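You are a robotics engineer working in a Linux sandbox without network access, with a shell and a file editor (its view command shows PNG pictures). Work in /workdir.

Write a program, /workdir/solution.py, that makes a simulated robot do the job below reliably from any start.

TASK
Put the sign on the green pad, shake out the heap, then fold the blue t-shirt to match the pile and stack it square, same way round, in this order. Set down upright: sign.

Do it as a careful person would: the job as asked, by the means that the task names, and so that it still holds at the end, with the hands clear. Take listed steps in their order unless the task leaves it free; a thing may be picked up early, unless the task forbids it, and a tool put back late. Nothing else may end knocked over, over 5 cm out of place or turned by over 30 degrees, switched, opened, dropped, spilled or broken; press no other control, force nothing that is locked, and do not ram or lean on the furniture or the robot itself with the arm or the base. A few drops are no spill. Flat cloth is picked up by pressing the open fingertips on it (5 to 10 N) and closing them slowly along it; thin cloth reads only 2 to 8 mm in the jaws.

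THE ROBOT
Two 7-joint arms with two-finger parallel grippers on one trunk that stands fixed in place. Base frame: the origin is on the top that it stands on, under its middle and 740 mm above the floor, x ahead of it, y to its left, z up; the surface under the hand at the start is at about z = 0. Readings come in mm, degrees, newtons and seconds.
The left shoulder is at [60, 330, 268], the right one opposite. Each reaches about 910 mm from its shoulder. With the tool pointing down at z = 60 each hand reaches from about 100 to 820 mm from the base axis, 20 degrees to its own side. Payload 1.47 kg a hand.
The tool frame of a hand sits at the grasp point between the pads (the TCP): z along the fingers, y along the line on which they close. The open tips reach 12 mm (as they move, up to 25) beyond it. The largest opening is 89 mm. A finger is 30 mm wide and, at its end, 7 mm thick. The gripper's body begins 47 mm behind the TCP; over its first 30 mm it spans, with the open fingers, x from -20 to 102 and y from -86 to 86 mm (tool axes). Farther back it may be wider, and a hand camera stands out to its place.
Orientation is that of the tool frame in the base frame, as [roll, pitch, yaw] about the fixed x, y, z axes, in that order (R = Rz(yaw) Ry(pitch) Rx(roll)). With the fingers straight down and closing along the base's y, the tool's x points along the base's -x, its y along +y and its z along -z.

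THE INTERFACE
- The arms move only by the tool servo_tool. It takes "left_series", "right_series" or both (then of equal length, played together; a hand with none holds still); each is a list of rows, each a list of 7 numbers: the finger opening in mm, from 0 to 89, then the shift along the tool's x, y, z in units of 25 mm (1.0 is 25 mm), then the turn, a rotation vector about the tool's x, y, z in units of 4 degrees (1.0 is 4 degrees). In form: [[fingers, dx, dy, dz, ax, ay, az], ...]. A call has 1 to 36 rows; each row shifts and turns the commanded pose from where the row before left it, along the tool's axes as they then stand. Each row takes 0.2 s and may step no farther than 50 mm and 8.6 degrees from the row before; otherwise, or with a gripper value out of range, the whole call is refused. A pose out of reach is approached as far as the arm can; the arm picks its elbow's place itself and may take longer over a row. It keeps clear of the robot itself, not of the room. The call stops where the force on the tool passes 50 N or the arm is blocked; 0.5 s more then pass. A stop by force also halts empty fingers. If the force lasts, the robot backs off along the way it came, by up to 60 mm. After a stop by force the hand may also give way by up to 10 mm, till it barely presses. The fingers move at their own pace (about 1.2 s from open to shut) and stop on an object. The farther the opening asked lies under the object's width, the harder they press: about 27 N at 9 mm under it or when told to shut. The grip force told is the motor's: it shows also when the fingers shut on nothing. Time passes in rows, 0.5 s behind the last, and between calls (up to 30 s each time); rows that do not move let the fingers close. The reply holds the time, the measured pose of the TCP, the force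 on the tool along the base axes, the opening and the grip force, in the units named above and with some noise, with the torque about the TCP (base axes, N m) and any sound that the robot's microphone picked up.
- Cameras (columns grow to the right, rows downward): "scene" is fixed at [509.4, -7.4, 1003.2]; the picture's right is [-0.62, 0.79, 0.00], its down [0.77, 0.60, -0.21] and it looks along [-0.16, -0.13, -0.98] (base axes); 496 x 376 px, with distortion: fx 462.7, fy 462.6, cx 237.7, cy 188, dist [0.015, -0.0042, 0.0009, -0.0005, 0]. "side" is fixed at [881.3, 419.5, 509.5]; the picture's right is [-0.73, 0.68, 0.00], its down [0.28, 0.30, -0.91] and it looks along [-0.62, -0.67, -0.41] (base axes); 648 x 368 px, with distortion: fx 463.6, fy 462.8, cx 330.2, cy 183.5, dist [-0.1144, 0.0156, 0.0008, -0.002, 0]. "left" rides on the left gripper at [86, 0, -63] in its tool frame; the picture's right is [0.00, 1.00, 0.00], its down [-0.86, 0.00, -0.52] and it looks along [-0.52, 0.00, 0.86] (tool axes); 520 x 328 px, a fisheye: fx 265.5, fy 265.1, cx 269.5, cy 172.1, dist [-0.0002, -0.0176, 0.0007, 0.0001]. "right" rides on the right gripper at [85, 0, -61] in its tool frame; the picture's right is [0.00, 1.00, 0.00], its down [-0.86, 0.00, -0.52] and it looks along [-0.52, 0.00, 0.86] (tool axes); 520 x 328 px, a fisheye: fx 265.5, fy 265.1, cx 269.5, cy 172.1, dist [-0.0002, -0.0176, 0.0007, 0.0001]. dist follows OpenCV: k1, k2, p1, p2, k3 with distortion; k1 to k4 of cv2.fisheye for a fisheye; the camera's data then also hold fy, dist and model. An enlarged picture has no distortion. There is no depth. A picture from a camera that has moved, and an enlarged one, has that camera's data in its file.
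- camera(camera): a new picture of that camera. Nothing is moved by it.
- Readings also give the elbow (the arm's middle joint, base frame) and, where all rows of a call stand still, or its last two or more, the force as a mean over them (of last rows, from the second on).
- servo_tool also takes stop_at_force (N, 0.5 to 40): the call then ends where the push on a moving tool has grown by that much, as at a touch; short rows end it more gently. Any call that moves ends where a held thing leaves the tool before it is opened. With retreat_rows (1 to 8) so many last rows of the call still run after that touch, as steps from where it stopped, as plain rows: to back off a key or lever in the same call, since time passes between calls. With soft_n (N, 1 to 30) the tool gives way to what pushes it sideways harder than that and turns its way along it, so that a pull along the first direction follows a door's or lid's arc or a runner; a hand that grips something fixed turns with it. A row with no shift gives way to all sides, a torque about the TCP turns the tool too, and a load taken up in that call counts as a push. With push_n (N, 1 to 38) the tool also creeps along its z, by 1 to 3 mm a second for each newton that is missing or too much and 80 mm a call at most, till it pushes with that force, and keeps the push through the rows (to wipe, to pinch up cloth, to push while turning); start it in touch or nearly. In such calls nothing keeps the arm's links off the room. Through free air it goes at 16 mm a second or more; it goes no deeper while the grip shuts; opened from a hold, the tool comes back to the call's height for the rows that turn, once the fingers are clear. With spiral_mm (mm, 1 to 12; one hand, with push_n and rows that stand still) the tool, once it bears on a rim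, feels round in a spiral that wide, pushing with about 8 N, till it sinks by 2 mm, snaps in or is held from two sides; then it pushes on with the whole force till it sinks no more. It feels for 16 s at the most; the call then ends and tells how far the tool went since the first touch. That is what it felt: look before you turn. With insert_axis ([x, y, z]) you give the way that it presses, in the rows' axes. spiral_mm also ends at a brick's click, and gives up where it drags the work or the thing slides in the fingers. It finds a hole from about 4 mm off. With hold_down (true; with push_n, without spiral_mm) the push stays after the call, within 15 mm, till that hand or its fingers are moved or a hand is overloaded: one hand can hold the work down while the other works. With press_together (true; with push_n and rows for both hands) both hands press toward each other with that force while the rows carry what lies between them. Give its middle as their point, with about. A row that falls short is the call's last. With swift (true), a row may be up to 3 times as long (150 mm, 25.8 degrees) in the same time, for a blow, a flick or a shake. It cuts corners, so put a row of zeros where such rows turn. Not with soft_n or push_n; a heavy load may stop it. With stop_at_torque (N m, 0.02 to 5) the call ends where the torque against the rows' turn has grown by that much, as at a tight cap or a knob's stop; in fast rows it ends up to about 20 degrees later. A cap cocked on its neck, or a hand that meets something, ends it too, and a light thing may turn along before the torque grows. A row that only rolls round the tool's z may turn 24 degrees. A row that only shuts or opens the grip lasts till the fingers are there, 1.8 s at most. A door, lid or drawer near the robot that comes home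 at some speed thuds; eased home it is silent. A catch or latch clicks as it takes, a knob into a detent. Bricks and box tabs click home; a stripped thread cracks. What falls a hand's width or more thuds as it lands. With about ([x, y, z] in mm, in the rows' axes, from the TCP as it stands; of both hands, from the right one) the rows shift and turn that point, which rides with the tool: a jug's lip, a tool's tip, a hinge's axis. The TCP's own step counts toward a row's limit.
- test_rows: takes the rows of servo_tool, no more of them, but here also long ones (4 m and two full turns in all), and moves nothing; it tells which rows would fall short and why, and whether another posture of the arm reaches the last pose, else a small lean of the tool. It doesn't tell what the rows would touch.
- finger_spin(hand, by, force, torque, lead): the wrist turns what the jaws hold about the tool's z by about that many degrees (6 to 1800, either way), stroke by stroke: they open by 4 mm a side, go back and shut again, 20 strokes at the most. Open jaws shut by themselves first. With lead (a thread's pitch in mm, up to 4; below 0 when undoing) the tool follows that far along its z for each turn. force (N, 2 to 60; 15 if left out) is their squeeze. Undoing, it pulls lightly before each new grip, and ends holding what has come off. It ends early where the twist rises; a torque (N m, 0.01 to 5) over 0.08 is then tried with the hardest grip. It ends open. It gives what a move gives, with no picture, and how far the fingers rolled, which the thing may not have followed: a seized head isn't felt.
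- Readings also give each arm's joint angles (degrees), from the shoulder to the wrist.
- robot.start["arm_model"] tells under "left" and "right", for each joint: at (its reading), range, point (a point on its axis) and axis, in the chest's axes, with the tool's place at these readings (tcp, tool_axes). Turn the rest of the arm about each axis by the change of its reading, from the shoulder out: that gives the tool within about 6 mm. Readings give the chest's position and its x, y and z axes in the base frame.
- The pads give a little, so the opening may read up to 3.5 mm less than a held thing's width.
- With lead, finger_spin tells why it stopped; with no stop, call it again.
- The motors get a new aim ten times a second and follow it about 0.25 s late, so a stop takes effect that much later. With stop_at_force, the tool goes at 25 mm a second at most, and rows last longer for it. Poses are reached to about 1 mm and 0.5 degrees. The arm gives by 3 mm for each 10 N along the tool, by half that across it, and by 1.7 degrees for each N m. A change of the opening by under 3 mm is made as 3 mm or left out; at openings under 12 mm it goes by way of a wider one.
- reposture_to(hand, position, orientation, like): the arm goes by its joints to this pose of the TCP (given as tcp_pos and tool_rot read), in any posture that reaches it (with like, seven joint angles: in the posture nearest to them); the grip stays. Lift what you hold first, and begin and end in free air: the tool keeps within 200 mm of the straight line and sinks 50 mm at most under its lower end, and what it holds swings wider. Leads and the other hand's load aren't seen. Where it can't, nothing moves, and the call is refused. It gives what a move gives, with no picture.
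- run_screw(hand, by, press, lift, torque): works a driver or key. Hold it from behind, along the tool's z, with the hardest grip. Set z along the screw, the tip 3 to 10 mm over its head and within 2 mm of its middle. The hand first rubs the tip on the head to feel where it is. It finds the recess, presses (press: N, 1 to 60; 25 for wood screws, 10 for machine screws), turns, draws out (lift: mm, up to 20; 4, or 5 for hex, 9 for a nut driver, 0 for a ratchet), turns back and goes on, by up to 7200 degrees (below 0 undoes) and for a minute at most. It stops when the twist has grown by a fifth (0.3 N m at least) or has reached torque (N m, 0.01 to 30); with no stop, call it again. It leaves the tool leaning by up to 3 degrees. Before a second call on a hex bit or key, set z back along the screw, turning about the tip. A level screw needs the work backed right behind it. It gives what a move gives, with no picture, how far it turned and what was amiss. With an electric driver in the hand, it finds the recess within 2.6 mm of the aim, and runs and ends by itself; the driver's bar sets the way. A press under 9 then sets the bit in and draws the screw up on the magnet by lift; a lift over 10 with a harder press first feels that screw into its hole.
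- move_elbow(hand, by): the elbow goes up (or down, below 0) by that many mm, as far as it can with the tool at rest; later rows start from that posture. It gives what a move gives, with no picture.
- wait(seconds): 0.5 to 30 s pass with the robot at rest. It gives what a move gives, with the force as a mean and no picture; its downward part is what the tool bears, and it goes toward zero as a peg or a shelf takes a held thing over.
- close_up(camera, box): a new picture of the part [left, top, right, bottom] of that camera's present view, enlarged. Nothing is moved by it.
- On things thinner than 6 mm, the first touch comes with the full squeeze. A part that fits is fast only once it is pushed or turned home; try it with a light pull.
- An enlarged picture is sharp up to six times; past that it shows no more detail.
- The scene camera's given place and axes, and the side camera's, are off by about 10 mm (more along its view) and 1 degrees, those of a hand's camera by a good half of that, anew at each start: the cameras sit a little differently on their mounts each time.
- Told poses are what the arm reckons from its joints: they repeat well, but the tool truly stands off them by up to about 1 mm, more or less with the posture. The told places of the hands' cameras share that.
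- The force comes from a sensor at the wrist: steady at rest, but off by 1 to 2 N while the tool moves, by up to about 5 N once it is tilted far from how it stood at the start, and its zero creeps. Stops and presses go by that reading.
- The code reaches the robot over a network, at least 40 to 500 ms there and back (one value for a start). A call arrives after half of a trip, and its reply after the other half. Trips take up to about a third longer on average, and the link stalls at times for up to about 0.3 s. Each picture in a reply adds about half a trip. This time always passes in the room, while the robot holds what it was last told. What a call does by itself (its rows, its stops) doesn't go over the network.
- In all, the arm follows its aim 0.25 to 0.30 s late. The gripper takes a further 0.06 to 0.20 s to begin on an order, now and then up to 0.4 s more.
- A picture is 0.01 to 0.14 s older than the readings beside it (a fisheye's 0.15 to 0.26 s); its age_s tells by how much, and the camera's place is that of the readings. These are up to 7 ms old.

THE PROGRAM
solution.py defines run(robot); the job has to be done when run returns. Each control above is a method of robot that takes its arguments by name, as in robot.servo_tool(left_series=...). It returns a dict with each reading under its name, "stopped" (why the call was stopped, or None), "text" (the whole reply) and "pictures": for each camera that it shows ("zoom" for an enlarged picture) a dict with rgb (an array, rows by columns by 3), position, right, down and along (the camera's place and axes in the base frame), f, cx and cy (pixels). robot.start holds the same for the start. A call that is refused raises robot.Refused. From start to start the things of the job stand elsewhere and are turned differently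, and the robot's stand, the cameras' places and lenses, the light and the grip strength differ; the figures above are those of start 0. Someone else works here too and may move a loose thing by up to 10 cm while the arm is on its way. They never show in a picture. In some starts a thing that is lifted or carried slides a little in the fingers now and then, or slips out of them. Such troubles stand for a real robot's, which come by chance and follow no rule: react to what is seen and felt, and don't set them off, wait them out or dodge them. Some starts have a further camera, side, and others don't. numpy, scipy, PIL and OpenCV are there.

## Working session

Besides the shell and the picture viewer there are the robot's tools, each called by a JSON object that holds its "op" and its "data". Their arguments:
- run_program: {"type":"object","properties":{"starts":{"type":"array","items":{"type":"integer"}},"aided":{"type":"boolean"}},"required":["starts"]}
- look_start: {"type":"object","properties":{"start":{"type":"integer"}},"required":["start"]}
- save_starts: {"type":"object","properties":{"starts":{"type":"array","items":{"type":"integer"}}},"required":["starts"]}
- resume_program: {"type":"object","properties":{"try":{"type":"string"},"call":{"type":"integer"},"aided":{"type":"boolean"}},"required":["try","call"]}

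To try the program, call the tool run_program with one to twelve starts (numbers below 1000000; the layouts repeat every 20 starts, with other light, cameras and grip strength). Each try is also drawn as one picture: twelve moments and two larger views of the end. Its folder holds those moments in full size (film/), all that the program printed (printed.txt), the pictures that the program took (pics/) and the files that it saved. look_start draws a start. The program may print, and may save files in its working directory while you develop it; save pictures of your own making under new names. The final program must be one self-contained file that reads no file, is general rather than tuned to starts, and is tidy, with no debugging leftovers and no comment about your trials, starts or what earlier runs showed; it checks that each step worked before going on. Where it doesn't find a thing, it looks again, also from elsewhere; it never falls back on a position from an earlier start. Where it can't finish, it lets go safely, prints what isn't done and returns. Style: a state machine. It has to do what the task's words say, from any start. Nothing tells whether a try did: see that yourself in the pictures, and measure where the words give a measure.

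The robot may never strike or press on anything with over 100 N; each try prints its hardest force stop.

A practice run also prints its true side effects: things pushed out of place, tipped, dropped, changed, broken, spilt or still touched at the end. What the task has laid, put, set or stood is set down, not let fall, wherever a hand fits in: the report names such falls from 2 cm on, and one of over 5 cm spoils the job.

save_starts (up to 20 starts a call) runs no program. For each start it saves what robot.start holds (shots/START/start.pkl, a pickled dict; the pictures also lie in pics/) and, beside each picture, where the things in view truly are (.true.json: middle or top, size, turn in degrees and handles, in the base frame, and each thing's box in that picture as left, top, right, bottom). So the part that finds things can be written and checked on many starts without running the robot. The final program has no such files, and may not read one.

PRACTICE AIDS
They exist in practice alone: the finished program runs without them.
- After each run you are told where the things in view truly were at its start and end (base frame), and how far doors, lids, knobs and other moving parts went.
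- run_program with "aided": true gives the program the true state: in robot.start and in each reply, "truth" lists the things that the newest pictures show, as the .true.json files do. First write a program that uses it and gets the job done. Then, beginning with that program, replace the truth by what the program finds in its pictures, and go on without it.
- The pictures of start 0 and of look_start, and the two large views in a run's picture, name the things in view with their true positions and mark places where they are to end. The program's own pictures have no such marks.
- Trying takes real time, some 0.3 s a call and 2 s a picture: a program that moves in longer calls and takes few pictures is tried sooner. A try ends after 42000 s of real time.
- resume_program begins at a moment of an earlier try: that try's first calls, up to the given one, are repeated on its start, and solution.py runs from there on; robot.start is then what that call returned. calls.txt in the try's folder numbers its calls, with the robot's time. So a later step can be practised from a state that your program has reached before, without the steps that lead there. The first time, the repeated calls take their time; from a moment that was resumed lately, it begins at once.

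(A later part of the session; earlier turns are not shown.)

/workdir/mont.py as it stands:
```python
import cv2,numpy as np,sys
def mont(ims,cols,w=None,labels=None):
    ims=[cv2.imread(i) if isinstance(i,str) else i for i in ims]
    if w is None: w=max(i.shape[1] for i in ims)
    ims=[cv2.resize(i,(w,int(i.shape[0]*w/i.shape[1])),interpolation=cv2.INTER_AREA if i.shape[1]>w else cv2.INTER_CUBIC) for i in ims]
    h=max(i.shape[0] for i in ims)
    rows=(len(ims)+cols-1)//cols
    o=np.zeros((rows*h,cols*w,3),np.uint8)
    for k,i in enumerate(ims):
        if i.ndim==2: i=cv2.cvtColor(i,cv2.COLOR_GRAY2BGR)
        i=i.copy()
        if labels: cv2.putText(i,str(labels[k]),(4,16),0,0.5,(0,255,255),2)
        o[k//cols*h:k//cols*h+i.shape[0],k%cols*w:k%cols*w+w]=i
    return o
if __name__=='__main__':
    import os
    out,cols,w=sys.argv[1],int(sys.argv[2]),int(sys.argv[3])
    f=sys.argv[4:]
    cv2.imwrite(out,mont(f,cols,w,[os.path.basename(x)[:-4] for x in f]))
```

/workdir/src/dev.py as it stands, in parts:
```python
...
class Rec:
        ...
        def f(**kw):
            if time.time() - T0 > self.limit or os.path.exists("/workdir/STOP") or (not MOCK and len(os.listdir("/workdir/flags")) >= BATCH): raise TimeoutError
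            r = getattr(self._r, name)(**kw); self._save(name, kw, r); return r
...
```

View /workdir/v/b.jpg

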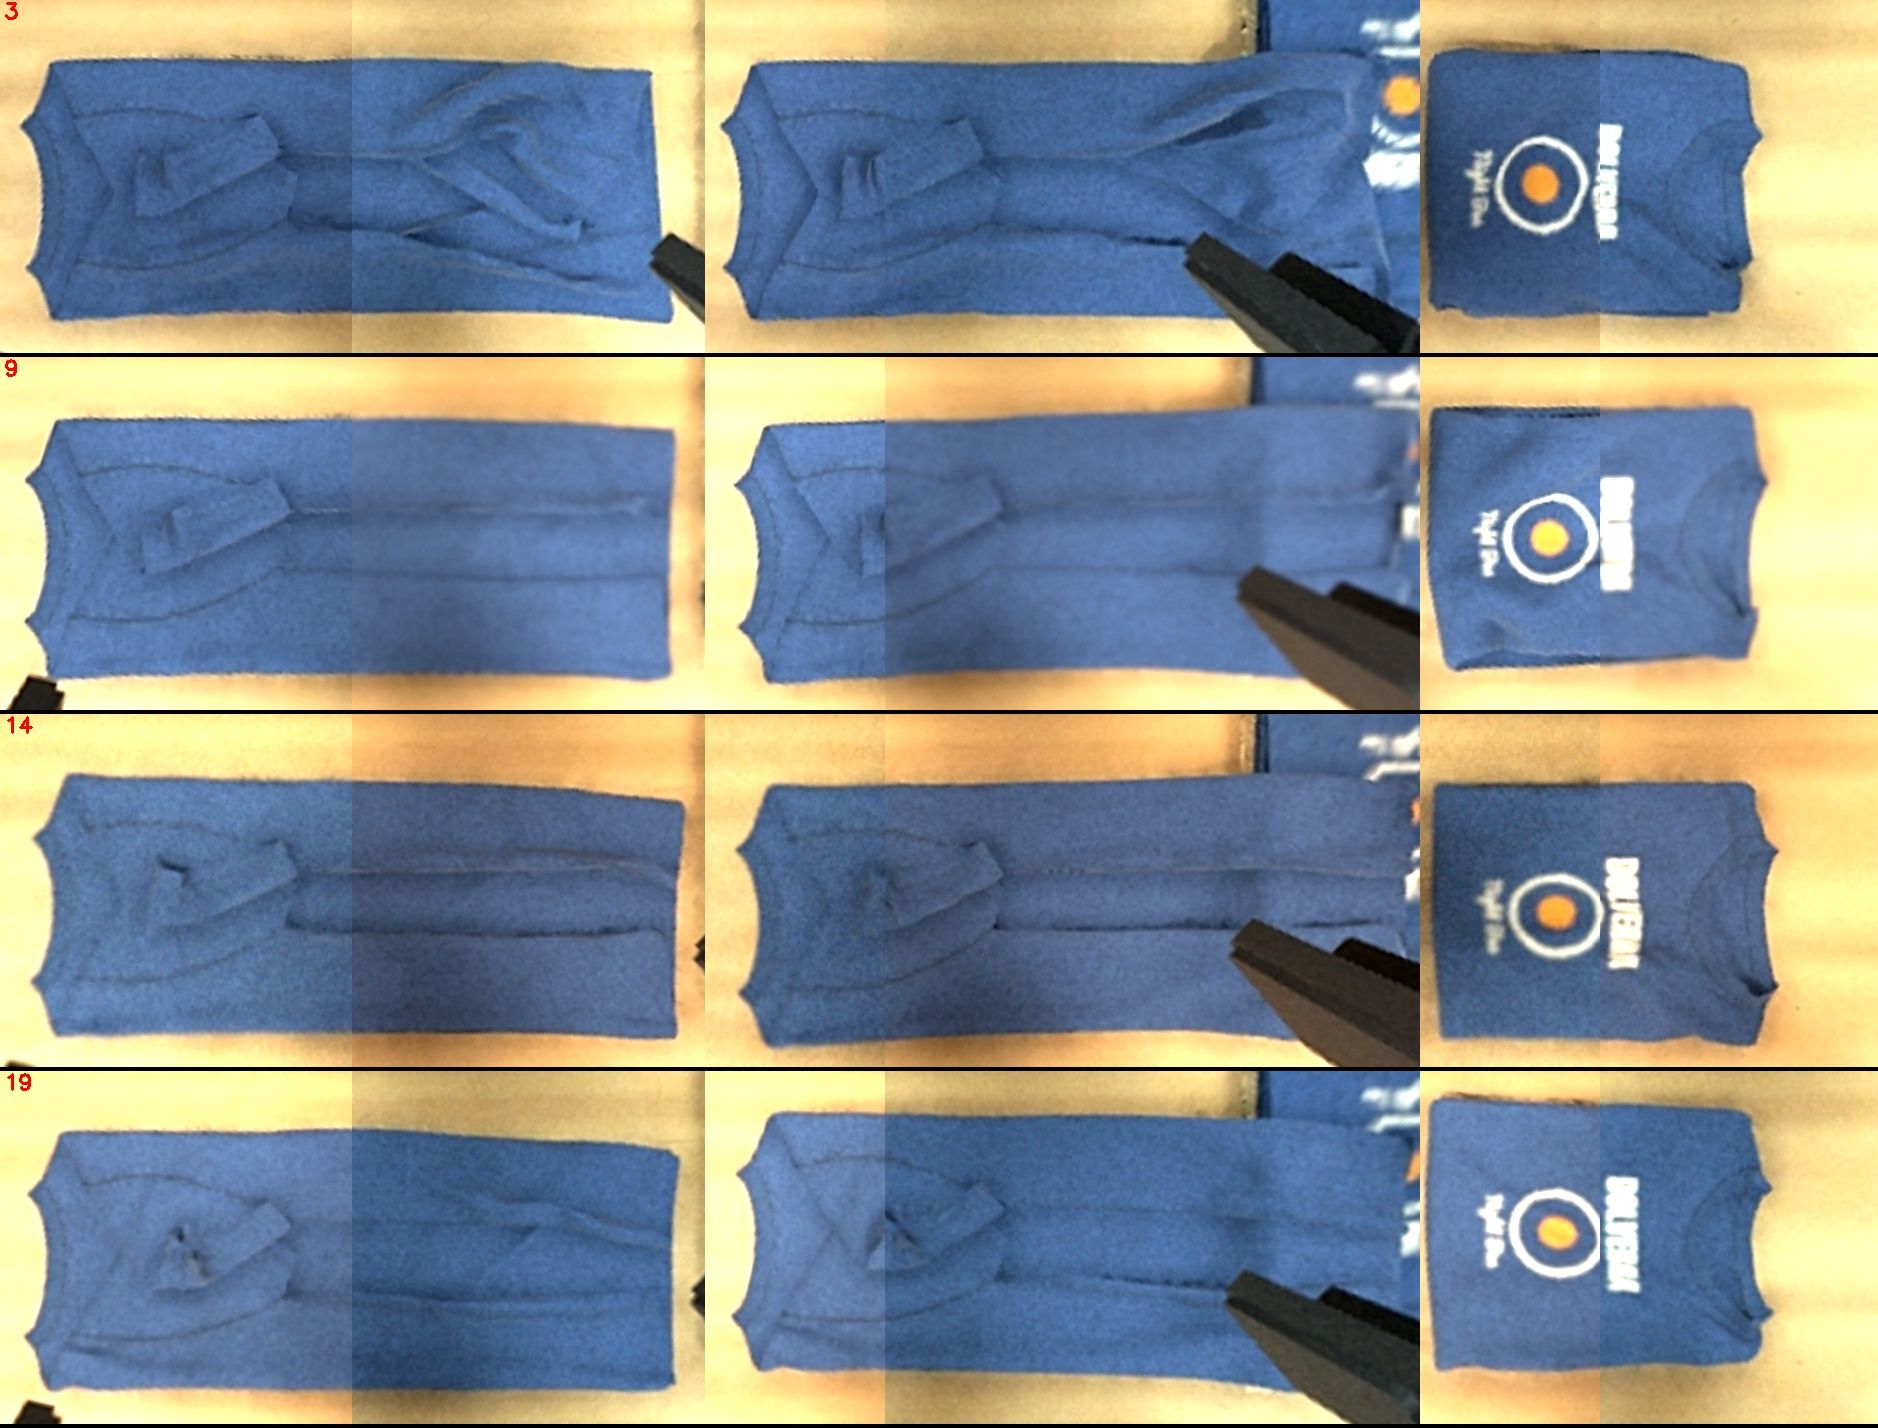

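View /workdir/v/a.jpg

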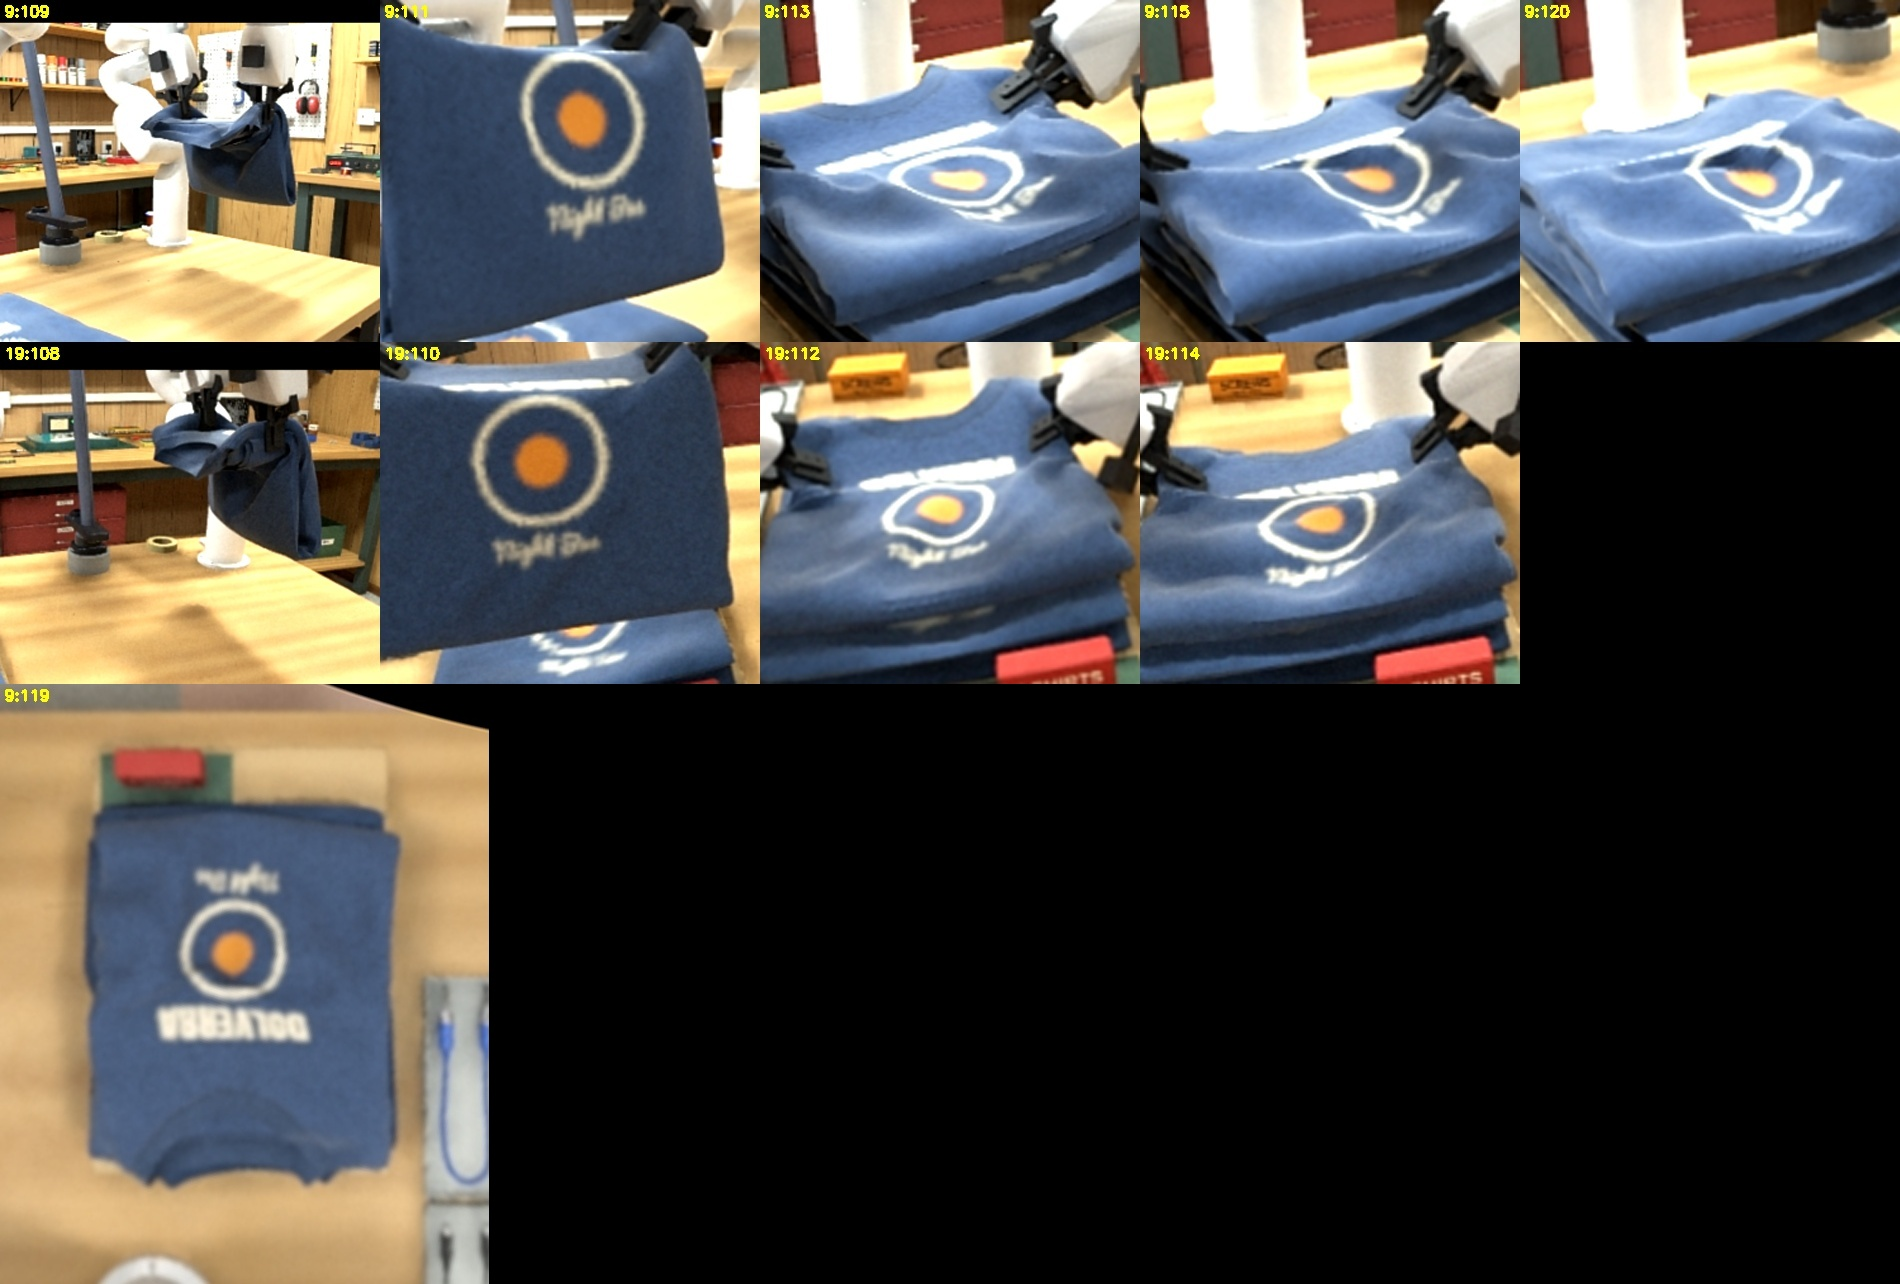

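```bash
cd /workdir && python3 - <<'E'
import cv2,glob,numpy as np,os
from mont import *
fs=[f for f in sorted(glob.glob('runs/025_start18/seen/*.png'))]
fs+= [f for f in sorted(glob.glob('runs/025_start3/seen/*.png'))][2:5]
ims=[cv2.imread(f) for f in fs]
cv2.imwrite('v/a.jpg',mont(ims,4,470,[f.split('/')[1][9:]+':'+os.path.basename(f)[:3] for f in fs]))
E
sed -n '/== fetch_sign 1/,/== study 1/p' runs/025_start18/log.txt | cut -c1-170 | grep -v truth | head -22; sed -n '/== spread 1/,$p' runs/025_start18/log.txt | grep "truth\|grabs\|==\|span\|pinch" | sed 's/real [0-9]* //; s/ open .*//' | cut -c1-190 | uniq -f1
```

```text
== fetch_sign 1
 #22 look_from real 89 t=26.4  | r [479, -193, 520, 18, 23, 7] F[0.2, 0.6, -0.3] w88.8
sign [(array([ 564., -172.]), array([78., 25.]), 85.4)]
 #24 look_at_sign real 99 t=29.4  | r [564, -172, 160, 86, 0, 0] F[-0.3, 0.0, -0.3] w70.0
sign [(array([ 562., -173.]), array([78., 26.]), 85.2)]
 #26 fetch_sign real 106 t=31.9  | r [562, -173, 56, 85, 0, 0] F[0.0, -0.1, -0.1] w70.0
 #27 fetch_sign real 112 t=34.5  | r [563, -173, 14, 85, 0, 0] F[0.0, 0.2, -0.1] w70.0
 #28 fetch_sign real 115 t=36.4  | r [562, -174, 15, 85, 0, 0] F[0.1, 0.1, -0.1] w18.8
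 #29 leave_sign real 122 t=39.5  | r [562, -174, 75, 85, 0, 0] F[-0.1, 0.0, -0.3] w70.0
== check_sign 1
 #30 look_at_sign real 125 t=41.1  | r [562, -174, 160, 85, 0, 0] F[-0.2, -0.4, 0.1] w70.0
sign [(array([ 516., -102.]), array([76., 24.]), -90.0)]
 #32 look_from real 133 t=44.3  | r [387, -406, 429, -13, 23, -5] F[-0.2, 0.7, -0.3] w88.8
pad [ 593. -336.] [125.  48.] -88.7 pile [ 387. -419.] [364. 288.] 0.5
== fetch_sign 2
 #34 look_at_sign real 142 t=47.6  | r [516, -103, 159, 90, 0, 0] F[-0.1, 0.5, 0.0] w70.0
sign [(array([ 517., -103.]), array([74., 26.]), -90.0)]
 #36 fetch_sign real 149 t=50.1  | r [517, -104, 55, 90, 0, 0] F[-0.1, 0.2, 0.1] w70.0
 #37 fetch_sign real 155 t=52.6  | r [517, -104, 14, 90, 0, 0] F[-0.2, -0.1, -0.3] w70.0
 #38 fetch_sign real 161 t=55.1  | r [518, -104, 14, 90, 0, 0] F[-0.2, -0.2, -0.1] w26.0
== place_sign 1
 #39 place_sign real 175 t=59.2  | r [599, -337, 40, 91, 0, 0] F[0.1, 0.2, -0.4] w26.0
== spread 1
span 752
== take_shoulder 1
   #64 truth [[603, -255, 41], [403, 38, 5], [634, 486, 26], [279, -10, 4]] neck [435, 337, 2] top 54.0
 #65 pinch t=130.3  | l [347, 146, 4, -46, 0, 0] F[-0.6, -0.3, 0.0] w49.5
 #66 pinch t=134.0  | l [349, 145, 2, -46, 0, 0] F[-0.3, -0.4, 6.0] w4.0
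== lay_flat 1
span 555
== study 2
   #72 truth [[177, -216, 14], [511, -16, 5], [688, 259, -82], [337, 273, 1]] neck [400, 402, 2] top 47.0
== turn_over 1
grabs {'left': (array([541., 357.]), array([146., -60.]), -89), 'right': (array([ 471., -111.]), array([  70., -528.]), 91)}
 #74 pinch t=157.6  | l [542, 360, 4, -89, 0, 0] F[0.0, 0.2, -0.1] w40.0 | r [473, -116, 4, 90, 0, 0] F[-0.1, -0.9, 3.4] w40.0
 #75 pinch t=164.5  | l [543, 361, 2, -89, 0, 0] F[-2.2, -0.8, 7.1] w4.0 | r [474, -116, 4, 90, 0, 0] F[-1.3, -0.9, 6.2] w2.8
== fold_side 1
   #80 truth [[595, -254, 2], [298, -201, 2], [420, 224, 11], [682, 237, -17]] neck [320, 331, 2] top 40.0
== study 3
   #84 truth [[595, -254, 2], [298, -201, 2], [420, 224, 11], [682, 237, -17]] neck [320, 331, 2] top 40.0
== take_side 1
 #86 pinch t=191.9  | l [527, 288, 1, -81, 0, 0] F[-0.3, -0.4, 0.3] w50.0 | r [635, -200, 5, 63, 0, 0] F[-0.1, 0.2, 0.3] w49.5
 #87 pinch t=199.2  | l [528, 288, 2, -81, 0, 0] F[-1.1, -0.3, 5.7] w5.2 | r [636, -199, 3, 63, 0, 0] F[-0.8, 0.4, 4.8] w6.5
== lay_flat 2
span 578
== study 4
   #93 truth [[232, -245, 2], [577, -178, 16], [685, 263, -70], [344, 280, 5]] neck [392, 425, 2] top 35.0
== turn_over 2
grabs {'left': (array([532., 372.]), array([162., -81.]), -86), 'right': (array([ 540., -181.]), array([ 131., -634.]), 94)}
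 #96 pinch t=225.5  | l [533, 372, 4, -86, 0, 0] F[0.2, -0.2, -0.4] w39.5 | r [542, -182, 6, 94, 0, 0] F[0.3, 0.3, 0.0] w40.0
 #97 pinch t=233.0  | l [534, 373, 2, -86, 0, 0] F[-1.3, 0.0, 6.1] w3.5 | r [543, -180, 4, 94, 0, 0] F[-0.7, 0.0, 6.0] w4.0
== fold_side 2
   #102 truth [[633, -152, 2], [247, -204, 17], [417, 299, 8], [678, 362, -18]] neck [310, 413, 2] top 32.0
== study 5
   #105 truth [[633, -152, 2], [247, -204, 17], [417, 299, 8], [678, 362, -18]] neck [310, 413, 2] top 32.0
== take_side 2
 #107 pinch t=255.8  | l [519, 389, 1, -78, 0, 0] F[0.0, 0.4, 1.2] w50.5 | r [640, -153, 1, 47, 0, 0] F[-0.3, -0.3, 1.5] w50.0
 #108 pinch t=263.3  | l [521, 389, 2, -78, 1, 0] F[0.3, -0.2, 5.1] w4.5 | r [641, -152, 2, 47, 0, 0] F[-0.5, 0.9, 5.8] w4.5
== lay_flat 3
span 608
== study 6
   #114 truth [[207, -216, 11], [564, -209, 2], [675, 262, -72], [347, 312, 6]] neck [398, 426, 2] top 43.0
== take_tip 2
 #118 pinch t=291.2  | l [646, 148, 4, -52, 0, 0] F[-0.1, 0.1, 0.1] w50.5
 #119 pinch t=298.7  | l [648, 148, 2, -52, 0, 0] F[1.0, 0.5, 6.1] w4.8
== draw_out 2
== take_end 2
```

View /workdir/v/a.jpg

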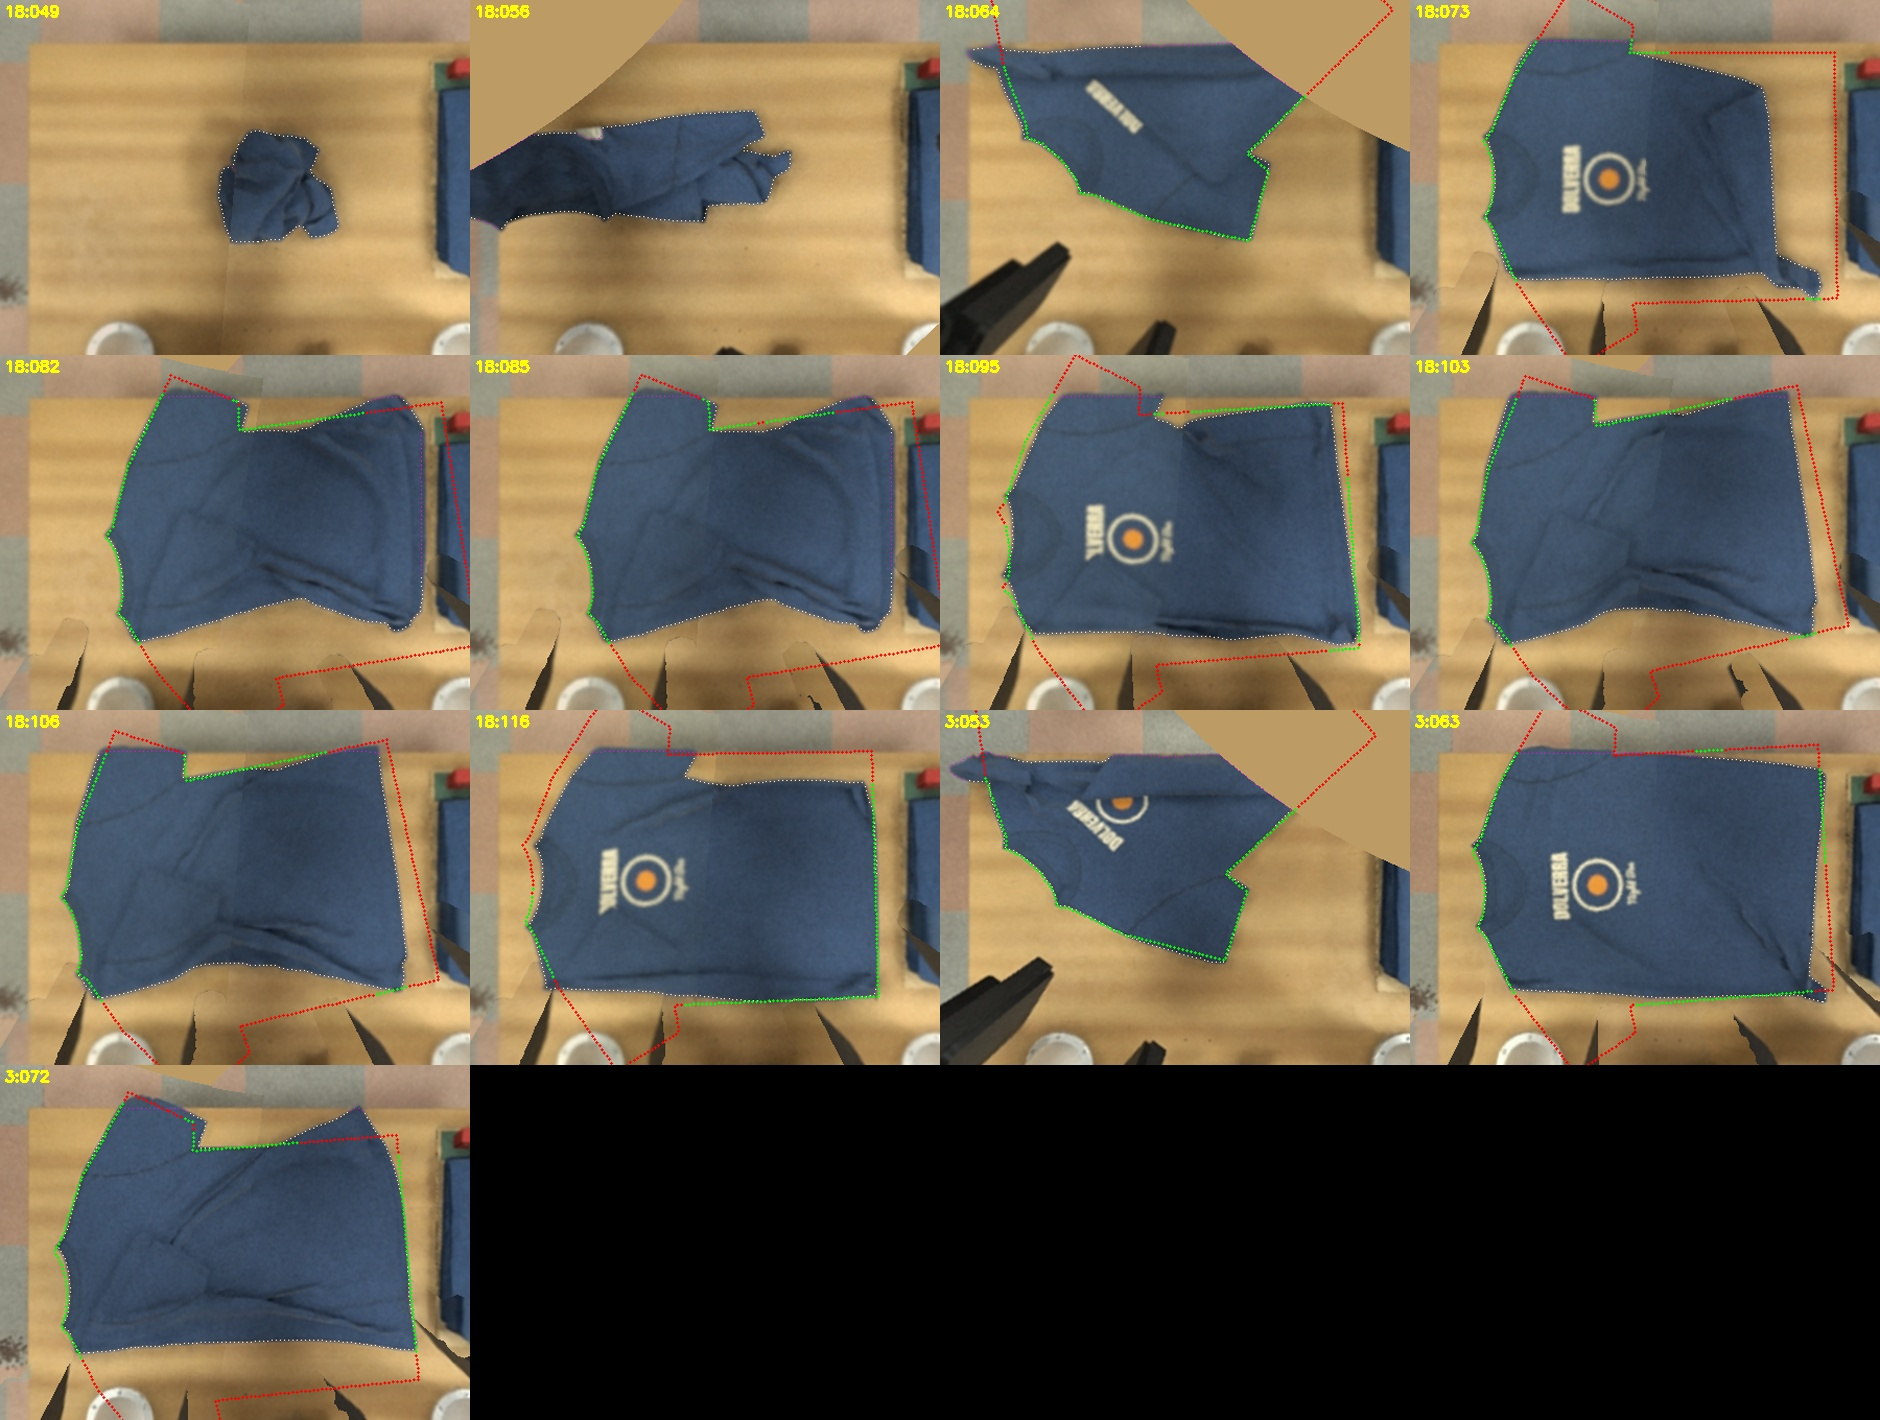

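```bash
cd /workdir; ls; wc -l src/*.py e6.py; cat e6.py
```

```text
__pycache__
e1.py
e2.py
e3.py
e4.py
e5.py
e6.py
e6m.py
e7.py
flags
load.txt
mk.sh
mock.py
mont.py
pics
runs
shots
solution.py
src
start0
t1.py
t10.py
t11.py
t12.py
t2.py
t3.py
t4.py
t5.py
t6.py
t7.py
t8.py
t9.py
tools.py
v
wall.txt
  217 src/base.py
   84 src/dev.py
  654 src/job.py
  354 src/see.py
   12 e6.py
 1321 total
V = dict(line=(142,103), back=450, take=(70,27), h0=(19,17), corner=26, collar=245, skew=12, h1=28, sweep1=30, open1=36, jaw2=64, out2=6, scoop2=10, length=378, lift=(325,410), h2=22, slack=0, open2=40, sweep2=100, h3=21, lean2=30, tolerance=(45,40), depth=114, bite=28, jaw=78, scoop=11, touch=22, lean=55, path=((60,115,15),(12,70,20),(2,40,22),(0,24,20)), R=20, h4=20, pitch=8, open=(2.2,10), out=45)
V.update({0: dict(),
          3: dict(R=32, corner=32, open=(2.5, 12)),
          9: dict(length=382, depth=122, R=30, h4=16, pitch=0, corner=32, slack=24),
          14: dict(length=382, depth=122, R=44, corner=37, open=(2.5, 12), h4=24, pitch=15),
          18: dict(length=374, depth=106, R=10, corner=32, open=(2.0, 16), h3=23),
          19: dict(R=26, corner=37, lean=45, path=((60,115,25),(12,70,32),(2,40,35),(0,24,30)), open=(2.2, 14), jaw2=70, out2=4)}.get(START, {}))
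@guarded
def run(robot):
    robot = Rec(robot, 8600)
    job = Job(robot); say(V)
    drive(job, job.survey, () if MOCK else ("take_back",))
```

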